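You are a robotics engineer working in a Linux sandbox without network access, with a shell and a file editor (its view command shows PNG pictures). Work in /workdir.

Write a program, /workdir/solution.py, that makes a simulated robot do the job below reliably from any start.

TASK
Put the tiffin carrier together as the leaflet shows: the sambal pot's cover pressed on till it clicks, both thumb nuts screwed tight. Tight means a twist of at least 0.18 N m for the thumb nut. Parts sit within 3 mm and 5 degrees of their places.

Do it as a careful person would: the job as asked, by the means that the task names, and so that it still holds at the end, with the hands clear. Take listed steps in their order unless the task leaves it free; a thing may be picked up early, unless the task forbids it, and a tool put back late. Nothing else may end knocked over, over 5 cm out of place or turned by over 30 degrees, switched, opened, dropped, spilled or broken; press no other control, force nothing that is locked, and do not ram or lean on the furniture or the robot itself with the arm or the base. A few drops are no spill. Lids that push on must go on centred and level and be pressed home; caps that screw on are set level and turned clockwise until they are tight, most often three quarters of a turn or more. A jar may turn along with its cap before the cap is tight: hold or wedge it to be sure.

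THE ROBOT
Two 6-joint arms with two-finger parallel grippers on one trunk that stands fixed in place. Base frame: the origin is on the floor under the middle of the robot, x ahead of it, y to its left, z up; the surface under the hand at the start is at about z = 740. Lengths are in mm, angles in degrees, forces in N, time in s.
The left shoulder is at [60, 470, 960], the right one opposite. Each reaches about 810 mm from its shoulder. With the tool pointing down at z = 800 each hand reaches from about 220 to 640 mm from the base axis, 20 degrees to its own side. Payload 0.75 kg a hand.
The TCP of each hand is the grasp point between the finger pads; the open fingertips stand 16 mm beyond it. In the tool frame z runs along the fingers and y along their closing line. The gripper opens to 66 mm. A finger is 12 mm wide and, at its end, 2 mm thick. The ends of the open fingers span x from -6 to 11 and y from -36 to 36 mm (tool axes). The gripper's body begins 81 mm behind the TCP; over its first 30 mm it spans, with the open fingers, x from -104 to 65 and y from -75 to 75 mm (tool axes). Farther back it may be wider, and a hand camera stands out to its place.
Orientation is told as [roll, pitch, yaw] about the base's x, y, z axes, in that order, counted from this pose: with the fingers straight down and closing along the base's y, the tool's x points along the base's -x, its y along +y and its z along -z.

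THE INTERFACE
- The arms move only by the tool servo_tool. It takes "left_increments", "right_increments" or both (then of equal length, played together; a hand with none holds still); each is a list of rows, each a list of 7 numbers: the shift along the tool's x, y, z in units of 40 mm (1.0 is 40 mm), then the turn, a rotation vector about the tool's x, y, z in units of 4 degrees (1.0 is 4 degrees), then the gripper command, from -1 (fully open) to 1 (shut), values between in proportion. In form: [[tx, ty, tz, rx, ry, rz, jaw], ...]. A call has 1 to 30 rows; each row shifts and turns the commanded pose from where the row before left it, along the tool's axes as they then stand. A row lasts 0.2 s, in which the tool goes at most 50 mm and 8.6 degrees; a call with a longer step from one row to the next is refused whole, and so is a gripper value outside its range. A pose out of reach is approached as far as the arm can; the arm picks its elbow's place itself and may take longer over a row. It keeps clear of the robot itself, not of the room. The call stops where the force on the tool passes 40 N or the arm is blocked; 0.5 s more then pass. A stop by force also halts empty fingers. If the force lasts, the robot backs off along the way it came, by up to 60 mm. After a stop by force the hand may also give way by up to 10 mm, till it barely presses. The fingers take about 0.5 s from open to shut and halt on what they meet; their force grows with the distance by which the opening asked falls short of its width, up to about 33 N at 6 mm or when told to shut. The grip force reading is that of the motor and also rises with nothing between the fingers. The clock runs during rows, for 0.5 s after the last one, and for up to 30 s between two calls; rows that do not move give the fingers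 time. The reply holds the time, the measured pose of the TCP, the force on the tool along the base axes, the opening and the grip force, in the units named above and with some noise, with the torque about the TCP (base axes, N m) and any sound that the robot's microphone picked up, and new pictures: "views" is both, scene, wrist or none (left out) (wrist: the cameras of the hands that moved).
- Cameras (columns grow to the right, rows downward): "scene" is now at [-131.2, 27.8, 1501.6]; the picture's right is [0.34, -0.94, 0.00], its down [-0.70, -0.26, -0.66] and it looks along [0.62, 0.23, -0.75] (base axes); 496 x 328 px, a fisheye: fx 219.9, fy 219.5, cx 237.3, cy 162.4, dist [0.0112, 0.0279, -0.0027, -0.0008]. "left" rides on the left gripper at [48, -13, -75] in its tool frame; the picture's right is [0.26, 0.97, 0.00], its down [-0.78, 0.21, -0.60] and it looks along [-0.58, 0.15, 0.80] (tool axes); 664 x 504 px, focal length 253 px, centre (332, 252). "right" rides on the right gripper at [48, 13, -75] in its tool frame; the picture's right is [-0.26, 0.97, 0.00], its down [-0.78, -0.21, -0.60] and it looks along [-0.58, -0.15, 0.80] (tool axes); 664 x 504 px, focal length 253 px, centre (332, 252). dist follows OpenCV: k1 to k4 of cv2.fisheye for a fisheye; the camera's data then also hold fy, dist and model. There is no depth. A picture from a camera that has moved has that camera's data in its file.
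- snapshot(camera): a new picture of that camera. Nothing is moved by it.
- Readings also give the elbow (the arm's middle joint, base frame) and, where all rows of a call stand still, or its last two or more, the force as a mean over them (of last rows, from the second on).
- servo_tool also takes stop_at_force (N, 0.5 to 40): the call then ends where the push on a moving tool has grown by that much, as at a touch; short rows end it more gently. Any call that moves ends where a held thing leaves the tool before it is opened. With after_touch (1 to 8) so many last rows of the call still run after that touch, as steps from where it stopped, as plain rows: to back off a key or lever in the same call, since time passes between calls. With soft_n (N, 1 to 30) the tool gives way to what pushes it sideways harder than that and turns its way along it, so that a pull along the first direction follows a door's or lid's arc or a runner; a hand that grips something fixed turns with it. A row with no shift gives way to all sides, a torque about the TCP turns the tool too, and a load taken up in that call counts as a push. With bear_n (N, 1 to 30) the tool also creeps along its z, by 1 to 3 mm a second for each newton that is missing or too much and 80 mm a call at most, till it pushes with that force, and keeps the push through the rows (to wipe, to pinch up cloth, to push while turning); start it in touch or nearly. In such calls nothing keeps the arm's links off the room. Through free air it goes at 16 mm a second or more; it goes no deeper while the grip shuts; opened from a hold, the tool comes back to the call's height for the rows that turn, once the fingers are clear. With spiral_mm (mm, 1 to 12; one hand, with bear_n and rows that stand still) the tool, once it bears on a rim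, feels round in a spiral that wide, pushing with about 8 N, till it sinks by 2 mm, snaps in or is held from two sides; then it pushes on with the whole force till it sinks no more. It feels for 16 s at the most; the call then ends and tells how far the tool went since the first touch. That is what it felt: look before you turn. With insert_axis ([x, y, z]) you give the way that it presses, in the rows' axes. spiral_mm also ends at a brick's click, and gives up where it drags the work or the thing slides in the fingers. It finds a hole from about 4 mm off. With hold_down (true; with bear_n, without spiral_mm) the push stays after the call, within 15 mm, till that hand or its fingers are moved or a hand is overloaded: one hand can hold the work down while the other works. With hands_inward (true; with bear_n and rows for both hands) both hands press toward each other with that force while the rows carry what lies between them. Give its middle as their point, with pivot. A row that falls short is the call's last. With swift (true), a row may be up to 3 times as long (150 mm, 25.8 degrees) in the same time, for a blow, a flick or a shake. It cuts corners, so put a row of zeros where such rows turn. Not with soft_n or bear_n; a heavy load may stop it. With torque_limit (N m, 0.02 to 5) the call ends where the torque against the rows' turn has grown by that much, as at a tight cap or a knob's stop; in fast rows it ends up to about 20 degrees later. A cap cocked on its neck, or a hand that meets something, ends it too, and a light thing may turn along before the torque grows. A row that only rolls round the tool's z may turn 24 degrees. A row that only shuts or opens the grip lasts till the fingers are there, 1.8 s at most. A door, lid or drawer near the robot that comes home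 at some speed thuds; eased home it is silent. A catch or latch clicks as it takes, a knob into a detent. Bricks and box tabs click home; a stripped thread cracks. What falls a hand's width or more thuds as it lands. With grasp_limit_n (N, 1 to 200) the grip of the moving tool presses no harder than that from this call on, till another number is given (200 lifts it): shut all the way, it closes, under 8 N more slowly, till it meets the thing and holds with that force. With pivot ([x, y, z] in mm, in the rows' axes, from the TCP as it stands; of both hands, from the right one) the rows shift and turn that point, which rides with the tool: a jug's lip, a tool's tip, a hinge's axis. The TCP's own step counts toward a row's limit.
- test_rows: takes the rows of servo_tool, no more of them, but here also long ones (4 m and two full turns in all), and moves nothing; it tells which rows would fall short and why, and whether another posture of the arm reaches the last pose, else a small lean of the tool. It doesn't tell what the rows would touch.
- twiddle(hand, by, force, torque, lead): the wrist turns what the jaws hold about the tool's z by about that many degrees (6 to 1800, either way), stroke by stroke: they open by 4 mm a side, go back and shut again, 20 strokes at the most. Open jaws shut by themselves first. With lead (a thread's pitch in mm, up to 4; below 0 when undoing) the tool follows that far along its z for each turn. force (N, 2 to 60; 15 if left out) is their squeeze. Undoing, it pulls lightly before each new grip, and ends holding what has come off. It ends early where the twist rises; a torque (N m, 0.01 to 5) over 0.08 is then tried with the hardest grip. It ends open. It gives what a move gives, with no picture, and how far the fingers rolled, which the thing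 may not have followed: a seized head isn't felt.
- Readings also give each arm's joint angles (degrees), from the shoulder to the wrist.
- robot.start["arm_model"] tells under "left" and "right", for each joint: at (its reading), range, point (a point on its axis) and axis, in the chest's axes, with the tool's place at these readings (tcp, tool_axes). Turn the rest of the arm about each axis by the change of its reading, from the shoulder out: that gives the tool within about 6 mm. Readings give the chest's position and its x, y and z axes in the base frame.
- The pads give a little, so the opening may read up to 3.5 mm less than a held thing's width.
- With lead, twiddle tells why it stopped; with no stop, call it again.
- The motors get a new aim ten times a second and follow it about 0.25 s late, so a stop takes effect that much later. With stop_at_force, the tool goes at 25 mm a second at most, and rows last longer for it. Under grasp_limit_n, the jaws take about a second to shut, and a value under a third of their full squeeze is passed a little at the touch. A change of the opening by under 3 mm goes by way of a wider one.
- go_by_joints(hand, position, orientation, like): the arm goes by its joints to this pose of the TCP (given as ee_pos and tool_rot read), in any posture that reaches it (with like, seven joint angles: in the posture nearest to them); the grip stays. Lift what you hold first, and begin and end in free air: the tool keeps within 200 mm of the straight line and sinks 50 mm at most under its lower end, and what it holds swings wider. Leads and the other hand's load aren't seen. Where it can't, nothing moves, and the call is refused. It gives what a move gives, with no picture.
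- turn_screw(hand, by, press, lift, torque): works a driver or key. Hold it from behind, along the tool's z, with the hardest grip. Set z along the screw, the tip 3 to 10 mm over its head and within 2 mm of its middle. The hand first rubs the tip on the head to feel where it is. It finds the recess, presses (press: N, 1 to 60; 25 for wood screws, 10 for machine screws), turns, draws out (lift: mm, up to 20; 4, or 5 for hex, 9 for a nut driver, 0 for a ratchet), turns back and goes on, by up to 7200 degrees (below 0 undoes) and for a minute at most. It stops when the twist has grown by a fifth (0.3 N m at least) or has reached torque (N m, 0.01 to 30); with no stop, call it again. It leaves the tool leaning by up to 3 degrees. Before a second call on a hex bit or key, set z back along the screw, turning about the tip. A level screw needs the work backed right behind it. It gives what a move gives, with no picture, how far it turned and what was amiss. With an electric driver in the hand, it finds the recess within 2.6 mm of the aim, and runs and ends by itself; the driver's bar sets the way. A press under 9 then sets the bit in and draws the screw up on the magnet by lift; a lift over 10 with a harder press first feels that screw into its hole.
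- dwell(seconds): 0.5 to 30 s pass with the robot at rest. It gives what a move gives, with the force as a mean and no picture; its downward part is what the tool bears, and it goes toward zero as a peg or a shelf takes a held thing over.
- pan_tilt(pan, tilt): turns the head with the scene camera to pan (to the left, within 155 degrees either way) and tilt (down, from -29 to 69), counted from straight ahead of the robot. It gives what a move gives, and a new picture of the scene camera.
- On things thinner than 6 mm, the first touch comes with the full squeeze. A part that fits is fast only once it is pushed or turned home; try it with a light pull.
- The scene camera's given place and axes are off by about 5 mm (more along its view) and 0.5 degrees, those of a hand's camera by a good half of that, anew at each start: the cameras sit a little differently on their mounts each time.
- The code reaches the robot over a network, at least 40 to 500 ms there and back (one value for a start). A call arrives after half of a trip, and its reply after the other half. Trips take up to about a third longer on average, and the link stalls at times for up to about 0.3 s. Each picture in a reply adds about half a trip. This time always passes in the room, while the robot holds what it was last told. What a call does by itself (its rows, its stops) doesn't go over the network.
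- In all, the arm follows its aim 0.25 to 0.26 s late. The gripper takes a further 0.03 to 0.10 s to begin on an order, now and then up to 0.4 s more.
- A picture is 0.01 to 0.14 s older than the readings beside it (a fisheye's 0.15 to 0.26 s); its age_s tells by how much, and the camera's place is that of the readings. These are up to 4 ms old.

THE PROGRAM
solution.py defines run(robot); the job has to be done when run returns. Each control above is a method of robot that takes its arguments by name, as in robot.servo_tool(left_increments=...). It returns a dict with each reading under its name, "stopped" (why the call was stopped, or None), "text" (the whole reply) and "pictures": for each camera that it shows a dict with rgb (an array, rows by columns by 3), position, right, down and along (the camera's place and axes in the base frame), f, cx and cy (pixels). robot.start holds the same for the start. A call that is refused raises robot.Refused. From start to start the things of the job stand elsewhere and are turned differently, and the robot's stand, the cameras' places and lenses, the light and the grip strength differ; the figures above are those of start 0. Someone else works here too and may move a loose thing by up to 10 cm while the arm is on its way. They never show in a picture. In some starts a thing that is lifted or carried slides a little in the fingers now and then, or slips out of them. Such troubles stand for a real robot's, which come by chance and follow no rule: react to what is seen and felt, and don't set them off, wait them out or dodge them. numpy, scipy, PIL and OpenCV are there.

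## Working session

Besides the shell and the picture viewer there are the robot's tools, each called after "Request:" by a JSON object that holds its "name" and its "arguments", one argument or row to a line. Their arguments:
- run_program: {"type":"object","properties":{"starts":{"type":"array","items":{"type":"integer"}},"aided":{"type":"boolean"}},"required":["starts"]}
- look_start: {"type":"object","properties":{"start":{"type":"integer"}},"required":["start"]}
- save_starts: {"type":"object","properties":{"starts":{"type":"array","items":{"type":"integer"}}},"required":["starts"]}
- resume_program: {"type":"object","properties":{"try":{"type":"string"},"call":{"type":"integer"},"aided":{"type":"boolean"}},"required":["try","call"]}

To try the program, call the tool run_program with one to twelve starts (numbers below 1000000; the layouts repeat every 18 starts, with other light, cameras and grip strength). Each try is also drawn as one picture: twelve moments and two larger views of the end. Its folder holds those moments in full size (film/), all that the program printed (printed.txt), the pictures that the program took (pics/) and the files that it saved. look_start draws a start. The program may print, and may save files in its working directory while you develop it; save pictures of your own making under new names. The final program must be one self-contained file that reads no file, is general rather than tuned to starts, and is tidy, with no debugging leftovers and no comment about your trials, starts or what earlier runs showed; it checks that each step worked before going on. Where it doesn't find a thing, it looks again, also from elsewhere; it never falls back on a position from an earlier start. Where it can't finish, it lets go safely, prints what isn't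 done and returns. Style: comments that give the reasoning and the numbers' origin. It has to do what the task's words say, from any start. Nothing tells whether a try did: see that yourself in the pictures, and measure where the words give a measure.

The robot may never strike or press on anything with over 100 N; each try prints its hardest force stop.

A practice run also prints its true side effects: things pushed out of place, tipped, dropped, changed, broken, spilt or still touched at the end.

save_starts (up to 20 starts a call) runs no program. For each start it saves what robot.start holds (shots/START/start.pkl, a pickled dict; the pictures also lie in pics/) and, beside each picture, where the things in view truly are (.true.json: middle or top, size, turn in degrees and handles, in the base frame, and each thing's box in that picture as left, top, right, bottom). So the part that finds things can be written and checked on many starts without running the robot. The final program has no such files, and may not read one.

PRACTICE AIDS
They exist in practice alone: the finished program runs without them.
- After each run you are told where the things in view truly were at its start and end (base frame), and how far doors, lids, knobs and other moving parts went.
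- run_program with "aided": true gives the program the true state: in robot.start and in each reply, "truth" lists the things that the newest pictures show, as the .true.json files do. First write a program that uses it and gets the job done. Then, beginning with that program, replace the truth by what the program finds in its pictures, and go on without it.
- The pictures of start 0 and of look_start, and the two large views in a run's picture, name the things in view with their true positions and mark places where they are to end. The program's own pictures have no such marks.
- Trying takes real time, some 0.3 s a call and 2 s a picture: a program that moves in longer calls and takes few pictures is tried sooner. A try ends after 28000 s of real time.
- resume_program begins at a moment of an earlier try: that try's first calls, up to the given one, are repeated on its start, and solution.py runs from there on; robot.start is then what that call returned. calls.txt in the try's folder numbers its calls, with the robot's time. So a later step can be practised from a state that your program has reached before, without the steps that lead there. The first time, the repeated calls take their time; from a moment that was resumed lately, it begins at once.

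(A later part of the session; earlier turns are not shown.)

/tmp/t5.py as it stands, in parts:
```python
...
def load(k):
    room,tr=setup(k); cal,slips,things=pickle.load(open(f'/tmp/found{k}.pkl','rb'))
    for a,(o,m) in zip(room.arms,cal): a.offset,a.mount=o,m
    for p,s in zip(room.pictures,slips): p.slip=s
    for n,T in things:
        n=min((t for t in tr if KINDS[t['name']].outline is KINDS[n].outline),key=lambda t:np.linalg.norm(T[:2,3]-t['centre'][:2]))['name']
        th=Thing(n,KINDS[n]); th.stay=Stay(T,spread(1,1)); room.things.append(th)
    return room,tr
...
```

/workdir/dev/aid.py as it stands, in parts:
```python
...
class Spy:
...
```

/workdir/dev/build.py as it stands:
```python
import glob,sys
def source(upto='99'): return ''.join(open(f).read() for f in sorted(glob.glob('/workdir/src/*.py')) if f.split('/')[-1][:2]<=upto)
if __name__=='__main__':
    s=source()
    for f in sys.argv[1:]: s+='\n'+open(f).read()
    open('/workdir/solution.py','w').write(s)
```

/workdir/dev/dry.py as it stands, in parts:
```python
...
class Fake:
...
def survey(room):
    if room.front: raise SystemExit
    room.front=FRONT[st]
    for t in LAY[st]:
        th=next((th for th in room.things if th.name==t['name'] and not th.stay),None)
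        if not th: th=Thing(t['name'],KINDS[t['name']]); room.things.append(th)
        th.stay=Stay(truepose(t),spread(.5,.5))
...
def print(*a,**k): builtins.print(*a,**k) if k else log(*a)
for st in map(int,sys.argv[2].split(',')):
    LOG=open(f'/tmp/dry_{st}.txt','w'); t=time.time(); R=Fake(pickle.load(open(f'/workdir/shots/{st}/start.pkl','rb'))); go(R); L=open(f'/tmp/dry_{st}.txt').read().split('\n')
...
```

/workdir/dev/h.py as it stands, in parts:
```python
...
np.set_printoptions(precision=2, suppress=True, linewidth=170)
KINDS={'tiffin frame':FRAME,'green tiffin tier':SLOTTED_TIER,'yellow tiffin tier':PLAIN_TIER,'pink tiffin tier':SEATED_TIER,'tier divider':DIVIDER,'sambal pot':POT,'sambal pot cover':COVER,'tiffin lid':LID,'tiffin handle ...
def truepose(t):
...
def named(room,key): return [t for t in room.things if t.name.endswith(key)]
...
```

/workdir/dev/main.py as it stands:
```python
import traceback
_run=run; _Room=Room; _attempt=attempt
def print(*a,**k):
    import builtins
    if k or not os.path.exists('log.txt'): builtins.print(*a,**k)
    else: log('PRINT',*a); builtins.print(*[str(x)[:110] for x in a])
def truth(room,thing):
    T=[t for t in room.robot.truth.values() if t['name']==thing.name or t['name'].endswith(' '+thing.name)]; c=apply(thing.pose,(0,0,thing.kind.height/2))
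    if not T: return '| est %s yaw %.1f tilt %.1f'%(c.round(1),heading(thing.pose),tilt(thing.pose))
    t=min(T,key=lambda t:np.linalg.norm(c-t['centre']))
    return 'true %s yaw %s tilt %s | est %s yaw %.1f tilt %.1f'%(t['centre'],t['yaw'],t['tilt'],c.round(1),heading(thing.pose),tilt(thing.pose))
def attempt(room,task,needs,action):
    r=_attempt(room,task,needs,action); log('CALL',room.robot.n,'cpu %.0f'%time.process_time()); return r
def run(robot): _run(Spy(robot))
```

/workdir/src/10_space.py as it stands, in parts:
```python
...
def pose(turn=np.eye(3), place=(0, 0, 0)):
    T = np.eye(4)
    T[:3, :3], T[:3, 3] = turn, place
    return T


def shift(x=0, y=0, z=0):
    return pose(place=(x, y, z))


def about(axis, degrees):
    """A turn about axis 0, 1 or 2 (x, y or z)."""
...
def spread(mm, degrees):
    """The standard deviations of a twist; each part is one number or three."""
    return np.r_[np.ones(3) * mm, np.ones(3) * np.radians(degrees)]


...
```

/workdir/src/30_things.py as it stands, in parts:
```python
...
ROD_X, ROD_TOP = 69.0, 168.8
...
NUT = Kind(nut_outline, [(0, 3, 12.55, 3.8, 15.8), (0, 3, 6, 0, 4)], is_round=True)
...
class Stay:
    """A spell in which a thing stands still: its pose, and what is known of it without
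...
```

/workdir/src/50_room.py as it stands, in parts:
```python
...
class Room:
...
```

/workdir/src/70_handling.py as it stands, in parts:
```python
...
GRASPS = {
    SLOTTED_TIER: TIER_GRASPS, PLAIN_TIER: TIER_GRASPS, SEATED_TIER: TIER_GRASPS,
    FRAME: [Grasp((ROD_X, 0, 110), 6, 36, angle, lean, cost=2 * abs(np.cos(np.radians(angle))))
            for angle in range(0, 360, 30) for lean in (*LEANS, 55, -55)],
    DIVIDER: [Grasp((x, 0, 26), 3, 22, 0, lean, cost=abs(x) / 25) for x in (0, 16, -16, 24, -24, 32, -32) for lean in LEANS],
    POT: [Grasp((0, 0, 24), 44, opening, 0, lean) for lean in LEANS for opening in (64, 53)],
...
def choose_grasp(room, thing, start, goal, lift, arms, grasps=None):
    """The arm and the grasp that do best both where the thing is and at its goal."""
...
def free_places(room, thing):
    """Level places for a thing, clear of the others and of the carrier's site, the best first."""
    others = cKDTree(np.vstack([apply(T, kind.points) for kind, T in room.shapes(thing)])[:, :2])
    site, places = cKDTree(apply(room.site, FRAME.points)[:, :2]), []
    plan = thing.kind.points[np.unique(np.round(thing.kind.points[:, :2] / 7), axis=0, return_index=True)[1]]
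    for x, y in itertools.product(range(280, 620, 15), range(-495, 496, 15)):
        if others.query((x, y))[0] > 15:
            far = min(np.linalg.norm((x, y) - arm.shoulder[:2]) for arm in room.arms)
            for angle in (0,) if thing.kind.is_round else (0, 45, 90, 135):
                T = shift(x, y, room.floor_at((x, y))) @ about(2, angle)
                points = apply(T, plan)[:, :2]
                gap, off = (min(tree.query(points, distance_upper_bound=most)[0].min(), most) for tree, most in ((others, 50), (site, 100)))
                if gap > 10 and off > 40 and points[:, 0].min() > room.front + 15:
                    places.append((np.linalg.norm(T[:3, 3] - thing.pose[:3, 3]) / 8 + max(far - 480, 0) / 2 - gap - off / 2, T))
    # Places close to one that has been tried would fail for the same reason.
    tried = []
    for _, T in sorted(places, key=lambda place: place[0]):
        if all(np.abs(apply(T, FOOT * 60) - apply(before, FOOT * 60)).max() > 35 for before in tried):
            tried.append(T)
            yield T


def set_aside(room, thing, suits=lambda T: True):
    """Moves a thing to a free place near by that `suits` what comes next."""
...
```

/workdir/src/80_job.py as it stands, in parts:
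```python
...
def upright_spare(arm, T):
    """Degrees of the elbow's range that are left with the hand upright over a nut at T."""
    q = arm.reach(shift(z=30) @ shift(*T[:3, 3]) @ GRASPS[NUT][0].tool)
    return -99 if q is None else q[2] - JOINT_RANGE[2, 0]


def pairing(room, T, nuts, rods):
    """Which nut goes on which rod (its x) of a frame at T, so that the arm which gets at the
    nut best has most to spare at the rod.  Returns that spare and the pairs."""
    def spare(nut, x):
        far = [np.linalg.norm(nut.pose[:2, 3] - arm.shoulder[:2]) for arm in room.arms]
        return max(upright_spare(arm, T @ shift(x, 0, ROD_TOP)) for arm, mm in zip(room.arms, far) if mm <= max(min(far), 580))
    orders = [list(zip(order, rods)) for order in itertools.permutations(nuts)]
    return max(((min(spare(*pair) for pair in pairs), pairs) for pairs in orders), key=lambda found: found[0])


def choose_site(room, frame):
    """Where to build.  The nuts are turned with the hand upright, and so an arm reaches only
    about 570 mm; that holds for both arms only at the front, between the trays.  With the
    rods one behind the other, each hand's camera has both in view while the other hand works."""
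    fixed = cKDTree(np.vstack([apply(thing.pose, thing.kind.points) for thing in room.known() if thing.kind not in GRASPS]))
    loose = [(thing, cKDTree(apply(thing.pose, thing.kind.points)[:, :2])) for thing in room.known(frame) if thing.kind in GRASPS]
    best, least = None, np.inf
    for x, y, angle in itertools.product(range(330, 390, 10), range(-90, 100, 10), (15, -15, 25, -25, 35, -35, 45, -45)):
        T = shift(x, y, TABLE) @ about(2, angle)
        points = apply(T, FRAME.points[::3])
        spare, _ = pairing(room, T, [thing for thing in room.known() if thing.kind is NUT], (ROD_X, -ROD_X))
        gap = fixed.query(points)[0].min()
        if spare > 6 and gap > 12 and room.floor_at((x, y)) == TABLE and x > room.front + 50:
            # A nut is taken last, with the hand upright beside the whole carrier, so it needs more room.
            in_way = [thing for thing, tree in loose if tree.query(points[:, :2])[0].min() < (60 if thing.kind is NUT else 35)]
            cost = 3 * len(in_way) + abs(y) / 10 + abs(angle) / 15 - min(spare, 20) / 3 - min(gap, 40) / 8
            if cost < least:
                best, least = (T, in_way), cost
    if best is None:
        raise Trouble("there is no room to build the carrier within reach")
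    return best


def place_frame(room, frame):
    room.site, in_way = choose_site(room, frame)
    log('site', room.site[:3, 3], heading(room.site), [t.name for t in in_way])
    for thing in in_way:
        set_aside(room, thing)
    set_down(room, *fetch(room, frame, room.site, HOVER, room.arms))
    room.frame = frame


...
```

```bash
cd /workdir; cat > /tmp/d10.py <<'E'
import sys; sys.argv=['x','dev/main.py','']
src=open('/workdir/dev/dry.py').read(); exec(src[:src.index('for st in map(int')])
st=10; room=Room(Spy(Fake(pickle.load(open('/workdir/shots/10/start.pkl','rb')))),[]); survey(room)
N=lambda k:named(room,k)[0]; S=shift(330,0,740)@about(2,35); room.site=S
for n,z in (('frame',0),('green tiffin tier',4),('yellow tiffin tier',50),('pink tiffin tier',96),('lid',141.5),('handle',153.5),('pot',101),('cover',124),('divider',8)): N(n).stay=Stay(S@shift(z=z),spread(1,1))
A,B=named(room,'nut'); A.stay=Stay(shift(370,-240,744),spread(1,1)); room.frame=N('frame')
sp,pairs=pairing(room,S,[A,B],(69,-69)); builtins.print(sp,[(n.pose[:3,3],x) for n,x in pairs])
for x in (69,-69): builtins.print(x,[upright_spare(a,S@shift(x,0,164.4)) for a in room.arms])
nut=pairs[0][0]; goal=S@shift(69,0,164.4); k=0
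for T in free_places(room,nut):
    if choose_grasp(room,nut,T,goal,30,[room.arms[0]],GRASPS[NUT][:2]):
        k+=1
        if k<70: builtins.print(T[:2,3],[bool(choose_grasp(room,nut,n.pose,T,70,room.arms)) for n in (nut,)],end=' ')
builtins.print(k)
E
python3 /tmp/d10.py
```

```text
-99 [(array([ 370., -240.,  744.]), 69), (array([ 513., -461.,  740.]), -69)]
69 [np.float64(23.099467659656582), -99]
-69 [np.float64(15.443500131328783), np.float64(48.36569537993703)]
[370. 240.] [False] [415. 240.] [False] [460. 255.] [False] [370. 285.] [False] [415. 285.] [False] [460. 300.] [False] [505. 285.] [False] [370. 330.] [False] [415. 330.] [False] [505. 330.] [False] [460. 345.] [False] [370. 375.] [False] [415. 375.] [False] [505. 375.] [False] [370. 120.] [False] [460. 390.] [False] [505. 240.] [False] [370. 420.] [False] [415. 420.] [False] [505. 420.] [False] [415. 120.] [False] [475. 120.] [False] [280. 150.] [False] [460. 435.] [False] [460. 210.] [False] [520. 120.] [False] [325. 240.] [False] [325. 285.] [False] [460.  75.] [False] [325. 330.] [False] [325. 375.] [False] [325. 420.] [False] [550. 270.] [False] [550. 315.] [False] [550. 360.] [False] [535. 465.] [False] [550. 405.] [False] [550. 225.] [False] [415. 465.] [False] [610. 420.] [False] [610. 465.] [False] 41
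```

```bash
cd /workdir; python3 - <<'E'
def sub(f,a,b):
    s=open(f).read(); assert s.count(a)==1,(f,a,s.count(a)); open(f,'w').write(s.replace(a,b))
J='src/80_job.py'
s=open(J).read(); i=s.index("def pairing"); j=s.index("def choose_site")
s=s[:i]+'''def rod_spare(room, place, T, x):
    """What an arm that gets at a nut in this place has to spare over the rod at x of a frame at T."""
    far = [np.linalg.norm(place[:2, 3] - arm.shoulder[:2]) for arm in room.arms]
    return max(upright_spare(arm, T @ shift(x, 0, ROD_TOP)) for arm, mm in zip(room.arms, far) if mm <= max(min(far), 580))


def pairing(room, T, nuts, rods):
    """Which nut goes best on which rod (its x) of a frame at T.  Returns the least spare, and the pairs."""
    orders = [list(zip(order, rods)) for order in itertools.permutations(nuts)]
    return max(((min(rod_spare(room, nut.pose, T, x) for nut, x in pairs), pairs) for pairs in orders), key=lambda found: found[0])


'''+s[j:]
open(J,'w').write(s)
sub(J,"        spare, _ = pairing(room, T,","        spare, pairs = pairing(room, T,")
sub(J,"best, least = (T, in_way), cost","best, least = (T, in_way, dict(pairs)), cost")
sub(J,"room.site, in_way = choose_site(room, frame)","room.site, in_way, rods = choose_site(room, frame)")
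sub(J,'''        set_aside(room, thing)
''','''        # The carrier will stand between the arms, so a nut has to go to the side of the arm that is to fit it.
        set_aside(room, thing, lambda T: thing not in rods or rod_spare(room, T, room.site, rods[thing]) > 6)
''')
sub('src/70_handling.py',"if gap > 10 and off > 40 and","if gap > 10 and off > (65 if thing.kind is NUT else 40) and")
E
(timeout 560 python3 dev/dry.py dev/main.py 10 > /tmp/o1 2>&1 & timeout 560 python3 dev/dry.py dev/main.py 5 > /tmp/o2 2>&1; wait); cat /tmp/o1 /tmp/o2; python3 dev/build.py dev/aid.py dev/main.py
```

```text
10 108s 519 calls ["site [330.   0. 740.] 35.0 ['sambal pot', 'thumb nut']", 'aside sambal pot [280. 105. 740.] left', 'aside thumb nut [490. 255. 744.] left'] ['The tiffin carrier is put together.']
5 100s 515 calls ["site [330.  70. 740.] 35.0 ['thumb nut']", 'aside thumb nut [490. 315. 744.] left', 'aside thumb nut [ 385. -120.  744.] right'] ['The tiffin carrier is put together.']
```

Request:
{"name": "run_program", "arguments": {
  "starts": [5,10,12,13,14,15,16,17,2,4,9,11],
  "aided": true
}}

```text
start 5: the simulator could not run this start; take another

start 10: the simulator could not run this start; take another

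start 12: the simulator could not run this start; take another

start 13: the program ran to its end; ended at 2327 s after 1045 calls; force stops 0; side effects: none; picture: runs/021_start13/film.png
truly, at the start (base frame, mm): tiffin frame middle [366.0, 72.0, 824.0], turned -3.0 degrees; green tiffin tier middle [377.0, 410.0, 769.0], turned -90.0 degrees; yellow tiffin tier middle [523.0, 410.0, 769.0], turned -90.0 degrees; pink tiffin tier middle [377.0, -123.0, 769.0], turned -179.0 degrees; tier divider middle [380.0, 270.0, 762.0], turned -90.0 degrees; sambal pot middle [277.0, 286.0, 755.0], turned 44.0 degrees; tiffin lid middle [373.0, -303.0, 757.0], turned -11.0 degrees; tiffin handle middle [556.0, -350.0, 769.0], turned 0.0 degrees; sambal pot cover middle [685.0, -228.0, 746.0], turned -19.0 degrees; thumb nut middle [669.0, 321.0, 748.0], turned -122.0 degrees; thumb nut middle [565.0, 87.0, 748.0], turned -31.0 degrees; black lid tray middle [433.0, -207.0, 745.0], turned -89.0 degrees; black tier tray middle [450.0, 350.0, 747.0], turned -90.0 degrees; tiffin leaflet middle [719.0, 70.0, 873.0], turned -90.0 degrees
truly, at the end (base frame, mm): tiffin frame middle [338.0, 50.0, 824.0], turned 13.0 degrees; green tiffin tier middle [339.0, 50.0, 770.0], turned 13.0 degrees; yellow tiffin tier middle [339.0, 49.0, 816.0], turned 13.0 degrees; pink tiffin tier middle [339.0, 50.0, 862.0], turned 13.0 degrees; tiffin lid middle [339.0, 49.0, 894.0], turned -166.0 degrees; tiffin handle middle [338.0, 50.0, 918.0], turned 14.0 degrees; thumb nut middle [405.0, 66.0, 906.0], turned -36.0 degrees; thumb nut middle [271.0, 34.0, 906.0], turned 4.0 degrees; black tier tray middle [450.0, 350.0, 747.0], turned -90.0 degrees; black lid tray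 middle [432.0, -208.0, 745.0], turned -89.0 degrees
Trouble with finding the things: the left arm was stopped: it fell short
The tiffin carrier is put together.

start 14: the program ran to its end; ended at 2372 s after 1249 calls; force stops 0; side effects: none; picture: runs/021_start14/film.png
truly, at the start (base frame, mm): tiffin frame middle [460.0, -53.0, 824.0], turned 115.0 degrees; green tiffin tier middle [345.0, 357.0, 769.0], turned -17.0 degrees; yellow tiffin tier middle [516.0, 257.0, 769.0], turned -98.0 degrees; pink tiffin tier middle [380.0, -259.0, 769.0], turned -180.0 degrees; tier divider middle [353.0, 184.0, 762.0], turned -93.0 degrees; sambal pot middle [508.0, 124.0, 759.0], turned -90.0 degrees; tiffin lid middle [388.0, -444.0, 757.0], turned 162.0 degrees; tiffin handle middle [541.0, -402.0, 770.0], turned -90.0 degrees; sambal pot cover middle [677.0, -339.0, 746.0], turned 124.0 degrees; thumb nut middle [317.0, 32.0, 748.0], turned 20.0 degrees; thumb nut middle [523.0, -281.0, 752.0], turned 31.0 degrees; black lid tray middle [435.0, -343.0, 745.0], turned -90.0 degrees; black tier tray middle [427.0, 260.0, 747.0], turned -93.0 degrees; tiffin leaflet middle [716.0, -13.0, 873.0], turned -89.0 degrees
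truly, at the end (base frame, mm): tiffin frame middle [333.0, 1.0, 824.0], turned 29.0 degrees; green tiffin tier middle [334.0, 1.0, 770.0], turned -151.0 degrees; yellow tiffin tier middle [334.0, 1.0, 816.0], turned -152.0 degrees; pink tiffin tier middle [333.0, 0.0, 862.0], turned -151.0 degrees; tiffin lid middle [333.0, 0.0, 894.0], turned -151.0 degrees; tiffin handle middle [334.0, 1.0, 918.0], turned -151.0 degrees; thumb nut middle [394.0, 34.0, 906.0], turned 40.0 degrees; thumb nut middle [273.0, -33.0, 906.0], turned 21.0 degrees; black lid tray middle [434.0, -343.0, 745.0], turned -90.0 degrees; black tier tray middle [427.0, 260.0, 747.0], turned -93.0 degrees
Trouble with fitting the green tiffin tier: the green tiffin tier is not to be seen where it should be
The tiffin carrier is put together.

start 15: the simulator could not run this start; take another

start 16: the simulator could not run this start; take another

start 17: the program ran to its end; ended at 1890 s after 1028 calls; force stops 0; side effects: none; picture: runs/021_start17/film.png
truly, at the start (base frame, mm): tiffin frame middle [455.0, 110.0, 824.0], turned -90.0 degrees; green tiffin tier middle [355.0, 455.0, 769.0], turned -93.0 degrees; yellow tiffin tier middle [519.0, 357.0, 770.0], turned -102.0 degrees; pink tiffin tier middle [384.0, -75.0, 769.0], turned 103.0 degrees; tier divider middle [351.0, 315.0, 762.0], turned -93.0 degrees; sambal pot middle [353.0, 86.0, 755.0], turned 6.0 degrees; tiffin lid middle [408.0, -236.0, 757.0], turned -179.0 degrees; tiffin handle middle [490.0, -84.0, 770.0], turned 83.0 degrees; sambal pot cover middle [553.0, 64.0, 746.0], turned -99.0 degrees; thumb nut middle [542.0, 125.0, 748.0], turned 96.0 degrees; thumb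 nut middle [604.0, -380.0, 748.0], turned -61.0 degrees; black lid tray middle [462.0, -160.0, 745.0], turned -89.0 degrees; black tier tray middle [425.0, 391.0, 747.0], turned -93.0 degrees
truly, at the end (base frame, mm): tiffin frame middle [327.0, 77.0, 824.0], turned -148.0 degrees; green tiffin tier middle [327.0, 77.0, 770.0], turned -149.0 degrees; yellow tiffin tier middle [327.0, 77.0, 816.0], turned -149.0 degrees; pink tiffin tier middle [327.0, 77.0, 862.0], turned -149.0 degrees; tiffin lid middle [327.0, 76.0, 894.0], turned 31.0 degrees; tiffin handle middle [327.0, 76.0, 918.0], turned 31.0 degrees; thumb nut middle [386.0, 113.0, 906.0], turned -169.0 degrees; thumb nut middle [269.0, 41.0, 906.0], turned 9.0 degrees; black tier tray middle [425.0, 391.0, 747.0], turned -93.0 degrees; black lid tray middle [462.0, -160.0, 745.0], turned -89.0 degrees
The tiffin carrier is put together.

start 2: the program ran to its end; ended at 2380 s after 1222 calls; force stops 0; side effects: none; picture: runs/021_start2/film.png
truly, at the start (base frame, mm): tiffin frame middle [496.0, 44.0, 824.0], turned -92.0 degrees; green tiffin tier middle [391.0, 407.0, 769.0], turned -90.0 degrees; yellow tiffin tier middle [555.0, 368.0, 769.0], turned 167.0 degrees; pink tiffin tier middle [332.0, 46.0, 765.0], turned 120.0 degrees; tier divider middle [394.0, 267.0, 762.0], turned -90.0 degrees; sambal pot middle [341.0, 218.0, 759.0], turned 177.0 degrees; tiffin lid middle [438.0, -351.0, 757.0], turned -179.0 degrees; tiffin handle middle [682.0, -347.0, 766.0], turned -86.0 degrees; sambal pot cover middle [608.0, -338.0, 750.0], turned -127.0 degrees; thumb nut middle [624.0, -39.0, 748.0], turned -26.0 degrees; thumb nut middle [361.0, -207.0, 752.0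], turned 92.0 degrees; black tier tray middle [464.0, 347.0, 747.0], turned -90.0 degrees; black lid tray middle [492.0, -275.0, 745.0], turned -89.0 degrees
truly, at the end (base frame, mm): tiffin frame middle [319.0, -14.0, 824.0], turned -50.0 degrees; green tiffin tier middle [319.0, -14.0, 770.0], turned -50.0 degrees; yellow tiffin tier middle [319.0, -14.0, 816.0], turned 130.0 degrees; pink tiffin tier middle [319.0, -14.0, 862.0], turned 130.0 degrees; tiffin lid middle [319.0, -13.0, 894.0], turned 130.0 degrees; tiffin handle middle [319.0, -14.0, 918.0], turned -50.0 degrees; thumb nut middle [363.0, -67.0, 906.0], turned -88.0 degrees; thumb nut middle [274.0, 39.0, 906.0], turned 75.0 degrees; black tier tray middle [464.0, 347.0, 747.0], turned -90.0 degrees; black lid tray middle [492.0, -275.0, 745.0], turned -89.0 degrees
Trouble with setting up the frame: the right hand did not get down round the pink tiffin tier
Trouble with fitting the green tiffin tier: the green tiffin tier is not to be seen where it should be
The tiffin carrier is put together.

start 4: the simulator could not run this start; take another

start 9: the simulator could not run this start; take another

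start 11: the program ran to its end; ended at 2127 s after 1185 calls; force stops 0; side effects: none; picture: runs/021_start11/film.png
truly, at the start (base frame, mm): tiffin frame middle [448.0, 24.0, 824.0], turned -166.0 degrees; green tiffin tier middle [360.0, 336.0, 769.0], turned -89.0 degrees; yellow tiffin tier middle [506.0, 339.0, 769.0], turned -89.0 degrees; pink tiffin tier middle [346.0, -225.0, 769.0], turned -8.0 degrees; tier divider middle [366.0, 196.0, 762.0], turned -89.0 degrees; sambal pot middle [720.0, 268.0, 755.0], turned -119.0 degrees; tiffin lid middle [419.0, -390.0, 757.0], turned 18.0 degrees; tiffin handle middle [542.0, -346.0, 770.0], turned -85.0 degrees; sambal pot cover middle [285.0, -16.0, 746.0], turned -64.0 degrees; thumb nut middle [407.0, 142.0, 752.0], turned 88.0 degrees; thumb nut middle [383.0, -98.0, 748.0], turned -177.0 degrees; black tier tray middle [435.0, 277.0, 747.0], turned -89.0 degrees; black lid tray middle [432.0, -295.0, 745.0], turned -85.0 degrees; tiffin leaflet middle [711.0, -67.0, 873.0], turned -90.0 degrees
truly, at the end (base frame, mm): tiffin frame middle [319.0, 27.0, 824.0], turned -166.0 degrees; green tiffin tier middle [319.0, 26.0, 770.0], turned -167.0 degrees; yellow tiffin tier middle [320.0, 27.0, 816.0], turned 13.0 degrees; pink tiffin tier middle [320.0, 28.0, 862.0], turned -166.0 degrees; tiffin lid middle [320.0, 28.0, 894.0], turned -166.0 degrees; tiffin handle middle [320.0, 27.0, 918.0], turned -166.0 degrees; thumb nut middle [386.0, 43.0, 906.0], turned 31.0 degrees; thumb nut middle [252.0, 11.0, 906.0], turned -97.0 degrees; black lid tray middle [432.0, -295.0, 745.0], turned -85.0 degrees; black tier tray middle [435.0, 277.0, 747.0], turned -89.0 degrees
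The tiffin carrier is put together.
```

```bash
cd /workdir; ls -d runs/021*; for d in runs/021*; do echo $d $(ls $d | wc -l) $(grep -c . $d/log.txt) $(grep "^CALL" $d/log.txt | tail -1) $(du -sh $d | cut -f1); done; df -h /workdir /tmp | cat; free -m; nproc
```

```text
runs/021_start10
runs/021_start11
runs/021_start12
runs/021_start13
runs/021_start14
runs/021_start15
runs/021_start16
runs/021_start17
runs/021_start2
runs/021_start4
runs/021_start5
runs/021_start9
runs/021_start10 85 664 CALL 438 cpu 128 77M
runs/021_start11 207 1072 CALL 1185 cpu 294 112M
runs/021_start12 104 572 CALL 425 cpu 108 65M
runs/021_start13 183 1114 CALL 1045 cpu 282 114M
runs/021_start14 247 1401 CALL 1249 cpu 363 150M
runs/021_start15 111 616 CALL 463 cpu 117 74M
runs/021_start16 113 636 CALL 432 cpu 113 63M
runs/021_start17 206 1054 CALL 1028 cpu 273 107M
runs/021_start2 227 1355 CALL 1222 cpu 348 122M
runs/021_start4 98 640 CALL 387 cpu 95 84M
runs/021_start5 105 819 CALL 501 cpu 140 76M
runs/021_start9 53 695 CALL 224 cpu 71 87M
Filesystem      Size  Used Avail Use% Mounted on
/dev/vda        252G  4.5G   77G   6% /
/dev/vda        252G  4.5G   77G   6% /
               total        used        free      shared  buff/cache   available
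Mem:            3984         265        3802          13          80        3719
Swap:              0           0           0
2
```

View /workdir/runs/021_start13/film.png

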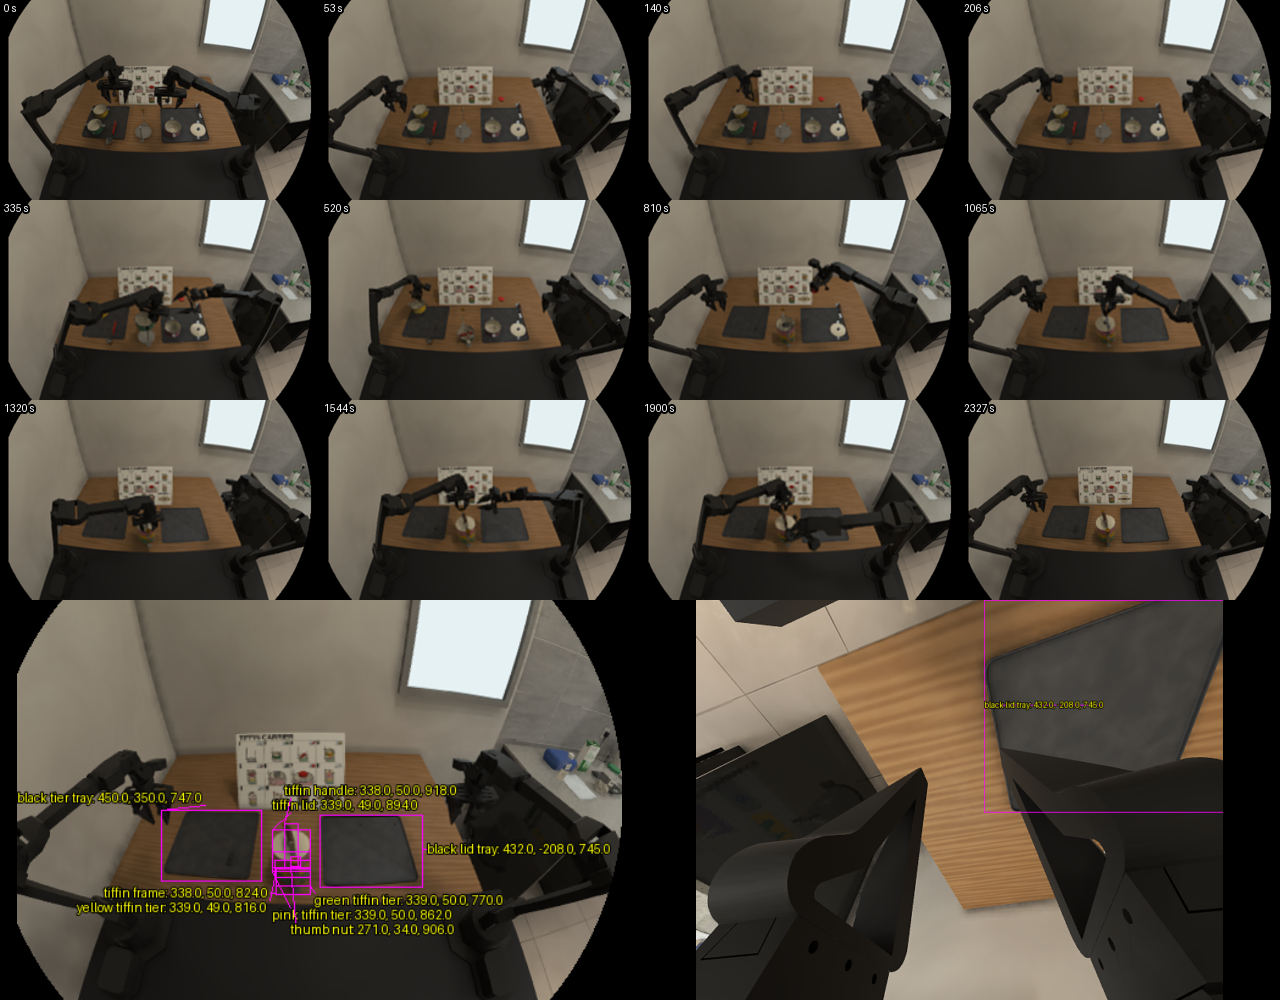

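```bash
cd /workdir; for d in runs/021*; do echo "$d first $(stat -c %y $d/look* | sort | head -1 | cut -c12-19) last $(stat -c %y $d/log.txt | cut -c12-19) $(tail -1 $d/text.txt | cut -c1-40) | $(ls $d | grep -v '^look' | tr '\n' ' ')"; done; dmesg 2>/dev/null | tail -20 | cut -c1-220; tail -3 runs/021_start9/log.txt | cut -c1-200
```

```text
runs/021_start10 first 15:23:26 last 15:34:30 473 snapshot taken | log.txt pics printed.txt sights.pkl solution.py stiff.txt text.txt 
runs/021_start11 first 15:19:49 last 16:34:41 1185 servo_tool t: 2126.9 | left_ee_pos: | calls.txt film film.png log.txt pics printed.txt sights.pkl solution.py stiff.txt text.txt 
runs/021_start12 first 15:21:41 last 15:34:33 458 snapshot taken | log.txt pics printed.txt sights.pkl solution.py stiff.txt text.txt 
runs/021_start13 first 15:19:47 last 16:34:46 1045 servo_tool t: 2327.0 | left_ee_pos: | calls.txt film film.png log.txt pics printed.txt sights.pkl solution.py stiff.txt text.txt 
runs/021_start14 first 15:21:14 last 16:37:37 1249 servo_tool t: 2372.0 | left_ee_pos: | calls.txt film film.png log.txt pics printed.txt sights.pkl solution.py stiff.txt text.txt 
runs/021_start15 first 15:21:38 last 15:34:32 473 snapshot taken | log.txt pics printed.txt sights.pkl solution.py stiff.txt text.txt 
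runs/021_start16 first 15:21:31 last 15:34:33 500 snapshot taken | log.txt pics printed.txt sights.pkl solution.py stiff.txt text.txt 
runs/021_start17 first 15:19:23 last 16:20:41 1028 servo_tool t: 1890.2 | left_ee_pos: | calls.txt film film.png log.txt pics printed.txt sights.pkl solution.py stiff.txt text.txt 
runs/021_start2 first 15:20:02 last 16:39:56 1222 servo_tool t: 2379.9 | left_ee_pos: | calls.txt film film.png log.txt pics printed.txt sights.pkl solution.py stiff.txt text.txt 
runs/021_start4 first 15:20:52 last 15:34:34 547 servo_tool t: 933.8 | left_ee_pos: [ | log.txt pics printed.txt sights.pkl solution.py stiff.txt text.txt 
runs/021_start5 first 15:20:36 last 15:34:35 536 snapshot taken | log.txt pics printed.txt sights.pkl solution.py stiff.txt text.txt 
runs/021_start9 first 15:21:39 last 15:48:47 507 servo_tool t: 942.6 | left_ee_pos: [ | log.txt pics printed.txt sights.pkl solution.py stiff.txt text.txt 
   look 164 left sambal pot match 0.89 share 1.00 [-0.17 -0.5  -0.22 -0.09  0.33 -0.27] sd 2.4
   look 161 left sambal pot match 0.81 share 1.00 [-0.21  0.82  0.88 -0.23 -0.07  0.04] sd 1.9
   look 159 left sambal pot match 0.68 share 1.00 [-0.67  0.62  0.29 -0.08 -0.14 -0.29] sd 1.5
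```

```bash
cd /workdir; for d in runs/021*; do echo "== $d"; grep -h "^PRINT\|^DONE" $d/log.txt | sed 's/DONE //; s/fitting the //; s/tiffin //; s/PRINT Trouble with/!!/' | cut -c1-150 | tr '\n' ';'; echo; done
```

```text
== runs/021_start10
!! finding the things: the left arm was stopped: it fell short;finding the things 235.4;setting up the frame 359.1;green tier 457.1;tier divider 577.5;yellow tier 684.4;pink tier 775.9;sambal pot 861.2;
== runs/021_start11
finding the things 175.4;setting up the frame 266.0;green tier 335.9;tier divider 429.8;yellow tier 529.8;pink tier 607.3;sambal pot 698.6;closing the sambal pot 831.6;lid 906.5;handle 998.1;starting the first nut 1332.1;starting the second nut 1542.3;tightening the nuts 1672.5;tightening the nuts 2013.1;tightening the nuts 2115.8;clearing the hands 2126.9;PRINT The carrier is put together.;
== runs/021_start12
finding the things 189.0;setting up the frame 221.1;green tier 299.4;tier divider 396.7;yellow tier 504.0;pink tier 605.1;sambal pot 696.5;closing the sambal pot 799.2;
== runs/021_start13
!! finding the things: the left arm was stopped: it fell short;finding the things 250.9;setting up the frame 291.9;green tier 388.9;tier divider 493.4;yellow tier 586.9;pink tier 671.1;sambal pot 757.7;closing the sambal pot 908.7;lid 1030.7;handle 1109.5;starting the first nut 1437.6;starting the second nut 1772.3;tightening the nuts 1921.1;tightening the nuts 2218.6;tightening the nuts 2312.1;clearing the hands 2327.0;PRINT The carrier is put together.;
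== runs/021_start14
finding the things 226.8;setting up the frame 307.0;!! green tier: the green tiffin tier is not to be seen where it should be;green tier 484.4;tier divider 577.6;yellow tier 661.4;pink tier 759.2;sambal pot 846.8;closing the sambal pot 949.0;lid 1039.3;handle 1122.3;starting the first nut 1455.7;starting the second nut 1882.0;tightening the nuts 2016.8;tightening the nuts 2270.4;tightening the nuts 2353.6;clearing the hands 2372.0;PRINT The carrier is put together.;
== runs/021_start15
finding the things 183.1;setting up the frame 251.7;green tier 315.1;tier divider 400.2;yellow tier 481.1;pink tier 553.0;sambal pot 631.7;closing the sambal pot 736.5;lid 809.2;
== runs/021_start16
finding the things 176.3;setting up the frame 205.9;green tier 286.0;tier divider 394.1;yellow tier 498.9;pink tier 628.6;sambal pot 729.6;
== runs/021_start17
finding the things 185.8;setting up the frame 282.4;green tier 352.7;tier divider 449.3;yellow tier 546.6;pink tier 624.4;sambal pot 672.4;closing the sambal pot 787.4;lid 919.2;handle 1074.0;starting the first nut 1312.3;starting the second nut 1546.9;tightening the nuts 1648.7;tightening the nuts 1804.7;tightening the nuts 1871.7;clearing the hands 1890.2;PRINT The carrier is put together.;
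== runs/021_start2
finding the things 197.3;!! setting up the frame: the right hand did not get down round the pink tier;setting up the frame 367.5;!! green tier: the green tiffin tier is not to be seen where it should be;green tier 558.6;tier divider 666.8;yellow tier 755.2;pink tier 815.9;sambal pot 895.9;closing the sambal pot 998.3;lid 1099.2;handle 1160.9;starting the first nut 1556.5;starting the second nut 1797.7;tightening the nuts 1943.3;tightening the nuts 2174.6;tightening the nuts 2356.6;clearing the hands 2379.9;PRINT The carrier is put together.;
== runs/021_start4
finding the things 195.1;setting up the frame 254.7;green tier 328.6;tier divider 416.9;yellow tier 496.0;pink tier 564.1;sambal pot 672.5;!! closing the sambal pot: a place is out of the right arm's reach;
== runs/021_start5
!! finding the things: the left arm was stopped: it fell short;finding the things 216.0;setting up the frame 288.6;green tier 390.8;!! tier divider: there is no clear way back for the right arm;tier divider 610.8;yellow tier 684.2;pink tier 771.8;sambal pot 832.3;
== runs/021_start9
finding the things 185.4;setting up the frame 257.0;!! green tier: the green tiffin tier is not to be seen where it should be;green tier 451.7;!! tier divider: the tier divider does not sit in its place;!! tier divider: the tier divider is not found;!! tier divider: the tier divider is not found;
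```

```bash
cd /workdir; for s in 10 13 5; do grep -m1 -A9 "^TEXT" runs/021_start$s/log.txt | cut -c1-330 | grep -v "\^\^"; n=$(grep -m1 "^TEXT" runs/021_start$s/log.txt | cut -d' ' -f2); for k in $((n-1)) $n; do grep "^$k " runs/021_start$s/text.txt | grep -o "left_joint angles[^|]*\|left_ee_pos[^|]*" | tr '\n' ' '; echo; done; done; for s in 4 5 9; do echo == $s; grep -B12 -A12 -m$([ $s = 5 ] && echo 2 || echo 2) "^TROUBLE" runs/021_start$s/log.txt | grep -v "\^\^" | cut -c1-210 | tail -24; done
```

```text
TEXT 42 ["left hand out of reach, approached as far as the arm can: row 25 (row 25: the arm would meet the robot's body; short by 5.0 mm and 3.0 degrees)"]
TROUBLE finding the things 103.5 Traceback (most recent call last):
  File "solution.py", line 255, in follow
    self.play(commands, rest=1)
  File "solution.py", line 2300, in _p
    _play(self,*a,**k); r=self.reply; T=self.tcp_at(self.reading); F=np.array(r[self.side+'_wrist_force']); M=np.array(r[self.side+'_ft_torque'])+np.cross(T[:3,3]/1000,F)
  File "solution.py", line 220, in play
    self.send([(step, self.opening) for step in steps + [np.zeros(6)] * rest])
left_ee_pos: [308.1, 401.5, 1025.0]  left_joint angles: [15.4, -19.4, 0.0, 116.7, 0.0, 81.8, 15.2]  
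left_ee_pos: [267.9, 418.1, 895.2]  left_joint angles: [-1.3, -39.3, 0.0, 165.3, 41.3, 25.5, 97.4]  
TEXT 44 ["left hand out of reach, approached as far as the arm can: row 18 (row 18: the arm would meet the robot's body; short by 3.0 mm and 5.0 degrees)"]
TROUBLE finding the things 112.6 Traceback (most recent call last):
  File "solution.py", line 255, in follow
    self.play(commands, rest=1)
  File "solution.py", line 2300, in _p
    _play(self,*a,**k); r=self.reply; T=self.tcp_at(self.reading); F=np.array(r[self.side+'_wrist_force']); M=np.array(r[self.side+'_ft_torque'])+np.cross(T[:3,3]/1000,F)
  File "solution.py", line 220, in play
    self.send([(step, self.opening) for step in steps + [np.zeros(6)] * rest])
left_ee_pos: [292.3, 401.4, 934.1]  left_joint angles: [31.4, -33.7, 0.0, 151.2, -29.3, 39.6, 113.0]  
left_ee_pos: [252.4, 392.1, 865.4]  left_joint angles: [2.2, -23.9, 0.0, 159.3, 38.3, 34.8, 116.7]  
TEXT 46 ["left hand out of reach, approached as far as the arm can: row 1 (row 1: the arm would meet the robot's body; short by 8.0 mm and 0.0 degrees)"]
TROUBLE finding the things 100.3 Traceback (most recent call last):
  File "solution.py", line 255, in follow
    self.play(commands, rest=1)
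  File "solution.py", line 2300, in _p
    _play(self,*a,**k); r=self.reply; T=self.tcp_at(self.reading); F=np.array(r[self.side+'_wrist_force']); M=np.array(r[self.side+'_ft_torque'])+np.cross(T[:3,3]/1000,F)
  File "solution.py", line 220, in play
    self.send([(step, self.opening) for step in steps + [np.zeros(6)] * rest])
left_ee_pos: [279.4, 504.8, 938.2]  left_joint angles: [-42.7, -38.5, 0.0, 158.7, 53.8, 49.9, 130.8]  
left_ee_pos: [279.5, 505.0, 926.2]  left_joint angles: [-43.0, -35.9, 0.0, 160.2, 56.6, 48.1, 126.5]  
== 4
   look 103 left sambal pot match 0.62 share 0.55 [ 0.03 -0.88 -0.4   0.25  0.22 -0.01] sd 0.6
   look 103 left sambal pot cover match 0.63 share 0.55 [-0.13  0.09  0.32  0.05 -0.15 -0.01] sd 0.5
   settled [ 0.4  -0.15 -0.57  0.   -0.3   0.05]
   entered [ 0.25  0.08  6.24  0.64 -0.5   0.03]
   ARM [-0.18  0.2  -6.24]
   view right blur 2.49 -> 0.31 stays
   look 104 right pink tiffin tier match 0.73 share 0.52 [-0.14  0.68  0.23  0.26 -0.01 -0.04] sd 2.0
   look 104 right sambal pot cover match 0.91 share 0.85 [-0.47  0.12  0.87  0.61 -0.07  0.01] sd 2.2
  measured blur 0.26 true [331.0, -11.0, 871.0] yaw 144.0 tilt 0 | est [331.  -11.8 871.2] yaw 66.0 tilt 1.0 true [331.0, -11.0, 862.0] yaw -24.0 tilt 0 | est [331.2 -11.2 861.3] yaw 155.7 tilt 0.3
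   SEEN [-0.13  0.7  -5.71]
   MAKE WAY
   in hand at [-0.11  1.15  0.39]
TROUBLE closing the sambal pot 780.2 Traceback (most recent call last):
  File "solution.py", line 1954, in close_pot
    fit(room, joint)
  File "solution.py", line 1899, in fit
    release(arm, arm.grasp.letting, joint.shown + 25)
  File "solution.py", line 1673, in release
    arm.steer(shift(z=lift) @ arm.tcp, touching=True)
  File "solution.py", line 286, in steer
    raise Trouble(f"a place is out of the {self.side} arm's reach")
<run_path>.Trouble: a place is out of the right arm's reach
== 5
<run_path>.Trouble: the left arm was stopped: it fell short
--
   settled [ 0.05  0.18  1.35  0.1  -0.04 -0.28]
   entered [ 0.99 -0.6   6.28 -0.16 -0.36 -0.1 ]
   ARM [-1.06 -0.38 -6.58 -1.06 -0.56 -5.98]
   view right blur 2.95 -> 1.67 stays
   look 81 right green tiffin tier match 0.68 share 0.74 [ 0.01 -0.4  -0.79  0.07 -0.04 -0.57] sd 2.0
   look 81 right tier divider match 0.62 share 0.36 [-0.09 -0.59 -0.32 -1.69  0.05 -0.12] sd 2.3
   view left blur 1.46 -> 0.67 stays
   look 82 left green tiffin tier match 0.70 share 0.43 [-0.19  0.18  0.18 -0.36  0.47  0.67] sd 1.1
   look 82 left tier divider match 0.72 share 0.40 [-1.55  1.39 -0.47  1.28  0.05  0.26] sd 1.4
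  measured blur 0.60 true [329.0, 70.0, 791.0] yaw -145.0 tilt 1 | est [328.1  72.6 790.8] yaw -54.8 tilt 0.5 true [330.0, 68.0, 770.0] yaw 35.0 tilt 0 | est [329.   70.1 769.6] yaw -145.1 tilt 0.2
   SEEN [-2.72  0.84 -7.52 -2.72  0.3  -6.61]
   MAKE WAY
TROUBLE fitting the tier divider 446.4 Traceback (most recent call last):
  File "solution.py", line 2181, in <lambda>
    return f"fitting the {joint.thing.name}", [joint.thing], lambda: fit(room, joint)
  File "solution.py", line 1894, in fit
    room.make_way(arm, joint.meets, joint.shown - joint.meets + 35)
  File "solution.py", line 1103, in make_way
    self.park(arm.other)
  File "solution.py", line 1117, in park
    raise Trouble(f"there is no clear way back for the {arm.side} arm")
<run_path>.Trouble: there is no clear way back for the right arm
== 9
--
   lower [-1.6   2.11 -2.41  0.72  0.22 -0.4 ] [-1.2, 3.5, 9.9] 2.0
   lower [-1.54  2.14 -2.34  0.42  0.14 -0.23] [-4.2, 7.7, 9.0] 2.0
   lower [-1.54  2.24 -2.34  0.42  0.14 -0.24] [-0.9, 1.0, 9.5] 2.0
   in hand at [ 2.72  0.19  2.71  2.72 -0.22  1.97]
   view left blur 3.26 -> 1.80 stays
   look 72 left green tiffin tier match 0.80 share 0.68 [ 0.24  0.15 -0.68  0.79 -0.    0.24] sd 2.5
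   look 72 left tier divider match 1.00 share 0.44 [ 0.01 -0.07 -4.93 -0.79 -1.22  0.14] sd 3.0
   view right blur 1.84 -> 1.00 stays
   look 73 right green tiffin tier match 0.86 share 0.87 [-0.08 -0.93  0.03 -0.91  0.06 -0.  ] sd 1.3
   look 73 right tier divider match 0.60 share 0.58 [ 0.02 -5.55  4.48 -7.78  0.8   0.11] sd 2.5
  measured blur 0.92 true [329.0, -2.0, 768.0] yaw 35.0 tilt 0 | est [327.9   0.2 767.8] yaw -55.0 tilt 8.8 true [328.0, -1.0, 770.0] yaw -145.0 tilt 0 | est [330.5   1.8 769.1] yaw 34.8 tilt 0.4
SEAT tier divider [-0.08 -5.86  1.57 -8.78  0.28  0.18] true [329.0, -2.0, 768.0] yaw 35.0 tilt 0 | est [327.9   0.2 767.8] yaw -55.0 tilt 8.8
TROUBLE fitting the tier divider 545.2 Traceback (most recent call last):
  File "solution.py", line 2159, in attempt
    action()
  File "solution.py", line 2181, in <lambda>
    return f"fitting the {joint.thing.name}", [joint.thing], lambda: fit(room, joint)
  File "solution.py", line 1901, in fit
    raise Trouble(f"the {thing.name} does not sit in its place")
<run_path>.Trouble: the tier divider does not sit in its place

PRINT Trouble with fitting the tier divider: the tier divider does not sit in its place
   place [330.41   1.93 743.64] mark 0.82 4
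```

```bash
cd /workdir; grep -B9 -m1 "^TROUBLE" runs/021_start2/log.txt | cut -c1-200; grep -h "^TIGHTENED\|^tighten" runs/021_start{11,13,14,17,2}/log.txt | cut -c1-200; grep -h "^   turn" runs/021_start2/log.txt | cut -c1-150
```

```text
DONE finding the things 197.3
CALL 77 cpu 42
site [330. -10. 740.] -25.000000000000004 ['pink tiffin tier']
aside pink tiffin tier [ 460. -210.  744.] right
   view right blur 3.50 -> 1.37 stays
   look 24 right pink tiffin tier match 0.77 share 0.89 [ 1.23  1.72  1.06  0.42 -0.19  0.02] sd 3.0
  measured blur 0.88 true [332.0, 46.0, 765.0] yaw 120.0 tilt 0 | est [331.2  45.9 765.8] yaw 119.5 tilt 0.4
   look 25 right pink tiffin tier match 0.76 share 0.64 [ 0.11  0.05  0.24 -0.04 -0.    0.02] sd 1.0
pick pink tiffin tier right miss [-1.87 -1.57 -3.97 -0.34  0.12 -0.05] [ 65.  50. -26.   0.  66. -54.]
TROUBLE setting up the frame 227.5 Traceback (most recent call last):
tighten left 0.08 friction 0.118
TIGHTENED [0.   0.04 0.03 0.04 0.06 0.17]
tighten right 0.26 friction 0.100
TIGHTENED [0.   0.08 0.08 0.08 0.05 0.06 0.08 0.1  0.14 0.18 0.31]
tighten left 0.26 friction 0.103
TIGHTENED [0.   0.26 0.26]
tighten left 0.08 friction 0.100
TIGHTENED [0.   0.01 0.02 0.02 0.09]
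tighten right 0.26 friction 0.079
TIGHTENED [0.   0.05 0.05 0.09 0.06 0.09 0.1  0.14 0.22 0.28]
tighten left 0.26 friction 0.084
TIGHTENED [0.   0.37]
tighten left 0.08 friction 0.121
TIGHTENED [0.   0.01 0.03 0.03 0.07 0.09]
tighten right 0.26 friction 0.089
TIGHTENED [0.   0.07 0.07 0.07 0.1  0.15 0.2  0.26]
tighten left 0.26 friction 0.106
TIGHTENED [0.   0.34]
tighten right 0.08 friction 0.079
TIGHTENED [0.   0.08 0.06 0.06 0.09]
tighten left 0.26 friction 0.111
TIGHTENED [0.   0.07 0.04 0.08 0.13 0.16 0.26]
tighten right 0.26 friction 0.084
TIGHTENED [0.   0.28]
tighten right 0.08 friction 0.103
TIGHTENED [0.   0.04 0.03 0.04 0.03 0.09]
tighten left 0.26 friction 0.116
TIGHTENED [0.   0.07 0.03 0.08 0.13 0.17 0.26 0.19 0.17 0.27]
tighten right 0.26 friction 0.101
TIGHTENED [0.   0.2  0.21 0.2  0.23 0.23]
   turn right -0.01 0.04 -0.00 0.01 w 24.4 20.0 true [382.0, -50.0, 907.0] yaw -150.0 tilt 0 
   turn right 0.02 0.03 0.03 0.03 w 24.7 19.9 true [380.0, -51.0, 907.0] yaw 131.0 tilt 0 
   turn right -0.00 0.02 0.03 0.04 w 25.2 20.0 true [380.0, -52.0, 907.0] yaw 51.0 tilt 0 
   turn right 0.00 0.02 0.02 0.03 w 24.4 20.1 true [379.0, -53.0, 906.0] yaw -28.0 tilt 0 
   turn right -0.01 0.09 w 25.0 19.5 true [378.0, -53.0, 906.0] yaw -68.0 tilt 0 
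   turn left 0.04 0.03 0.05 0.07 w 24.7 19.9 true [265.0, 26.0, 907.0] yaw -7.0 tilt 0 
   turn left 0.03 -0.00 0.01 0.01 w 24.7 19.7 true [266.0, 26.0, 907.0] yaw -87.0 tilt 0 
   turn left 0.06 0.02 0.08 0.07 w 25.2 19.9 true [266.0, 27.0, 907.0] yaw -167.0 tilt 0 
   turn left 0.02 0.04 0.13 w 24.4 20.3 true [267.0, 28.0, 906.0] yaw 137.0 tilt 0 
   turn left 0.09 0.08 0.12 0.14 0.15 0.12 0.13 0.11 0.17 0.17 w 24.7 19.6 true [267.0, 28.0, 906.0] yaw 114.0 tilt 0 
   turn left 0.19 0.12 0.14 0.22 0.21 0.23 0.21 0.27 0.25 0.21 w 24.7 20.2 true [269.0, 31.0, 906.0] yaw 88.0 tilt 0 
   turn left 0.21 0.16 0.10 0.10 0.14 0.05 0.03 0.08 0.17 0.20 w 24.7 19.9 true [270.0, 34.0, 906.0] yaw 85.0 tilt 0 
   turn left 0.20 0.11 0.15 0.17 0.16 0.10 0.06 0.02 0.07 0.15 w 24.7 19.8 true [272.0, 36.0, 906.0] yaw 83.0 tilt 0 
   turn left 0.28 0.26 w 24.7 19.7 true [275.0, 38.0, 906.0] yaw 81.0 tilt 0 
   turn right 0.06 0.20 w 25.2 19.8 true [376.0, -55.0, 906.0] yaw -75.0 tilt 0 
   turn right 0.07 0.18 0.24 0.16 0.18 0.19 0.16 0.08 0.08 0.01 w 25.0 19.9 true [373.0, -58.0, 906.0] yaw -78.0 tilt 0 
   turn right -0.01 0.05 0.14 0.23 0.17 0.17 0.16 0.10 0.13 0.10 w 25.0 20.1 true [371.0, -60.0, 906.0] yaw -81.0 tilt 0 
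   turn right -0.02 -0.01 0.06 0.16 0.27 0.18 0.15 0.15 0.11 0.13 w 25.2 19.9 true [368.0, -63.0, 906.0] yaw -84.0 tilt 0 
   turn right 0.05 0.04 0.05 0.11 0.14 0.28 0.17 0.16 0.11 -0.03 w 24.7 19.7 true [363.0, -67.0, 906.0] yaw -88.0 tilt 0 
```

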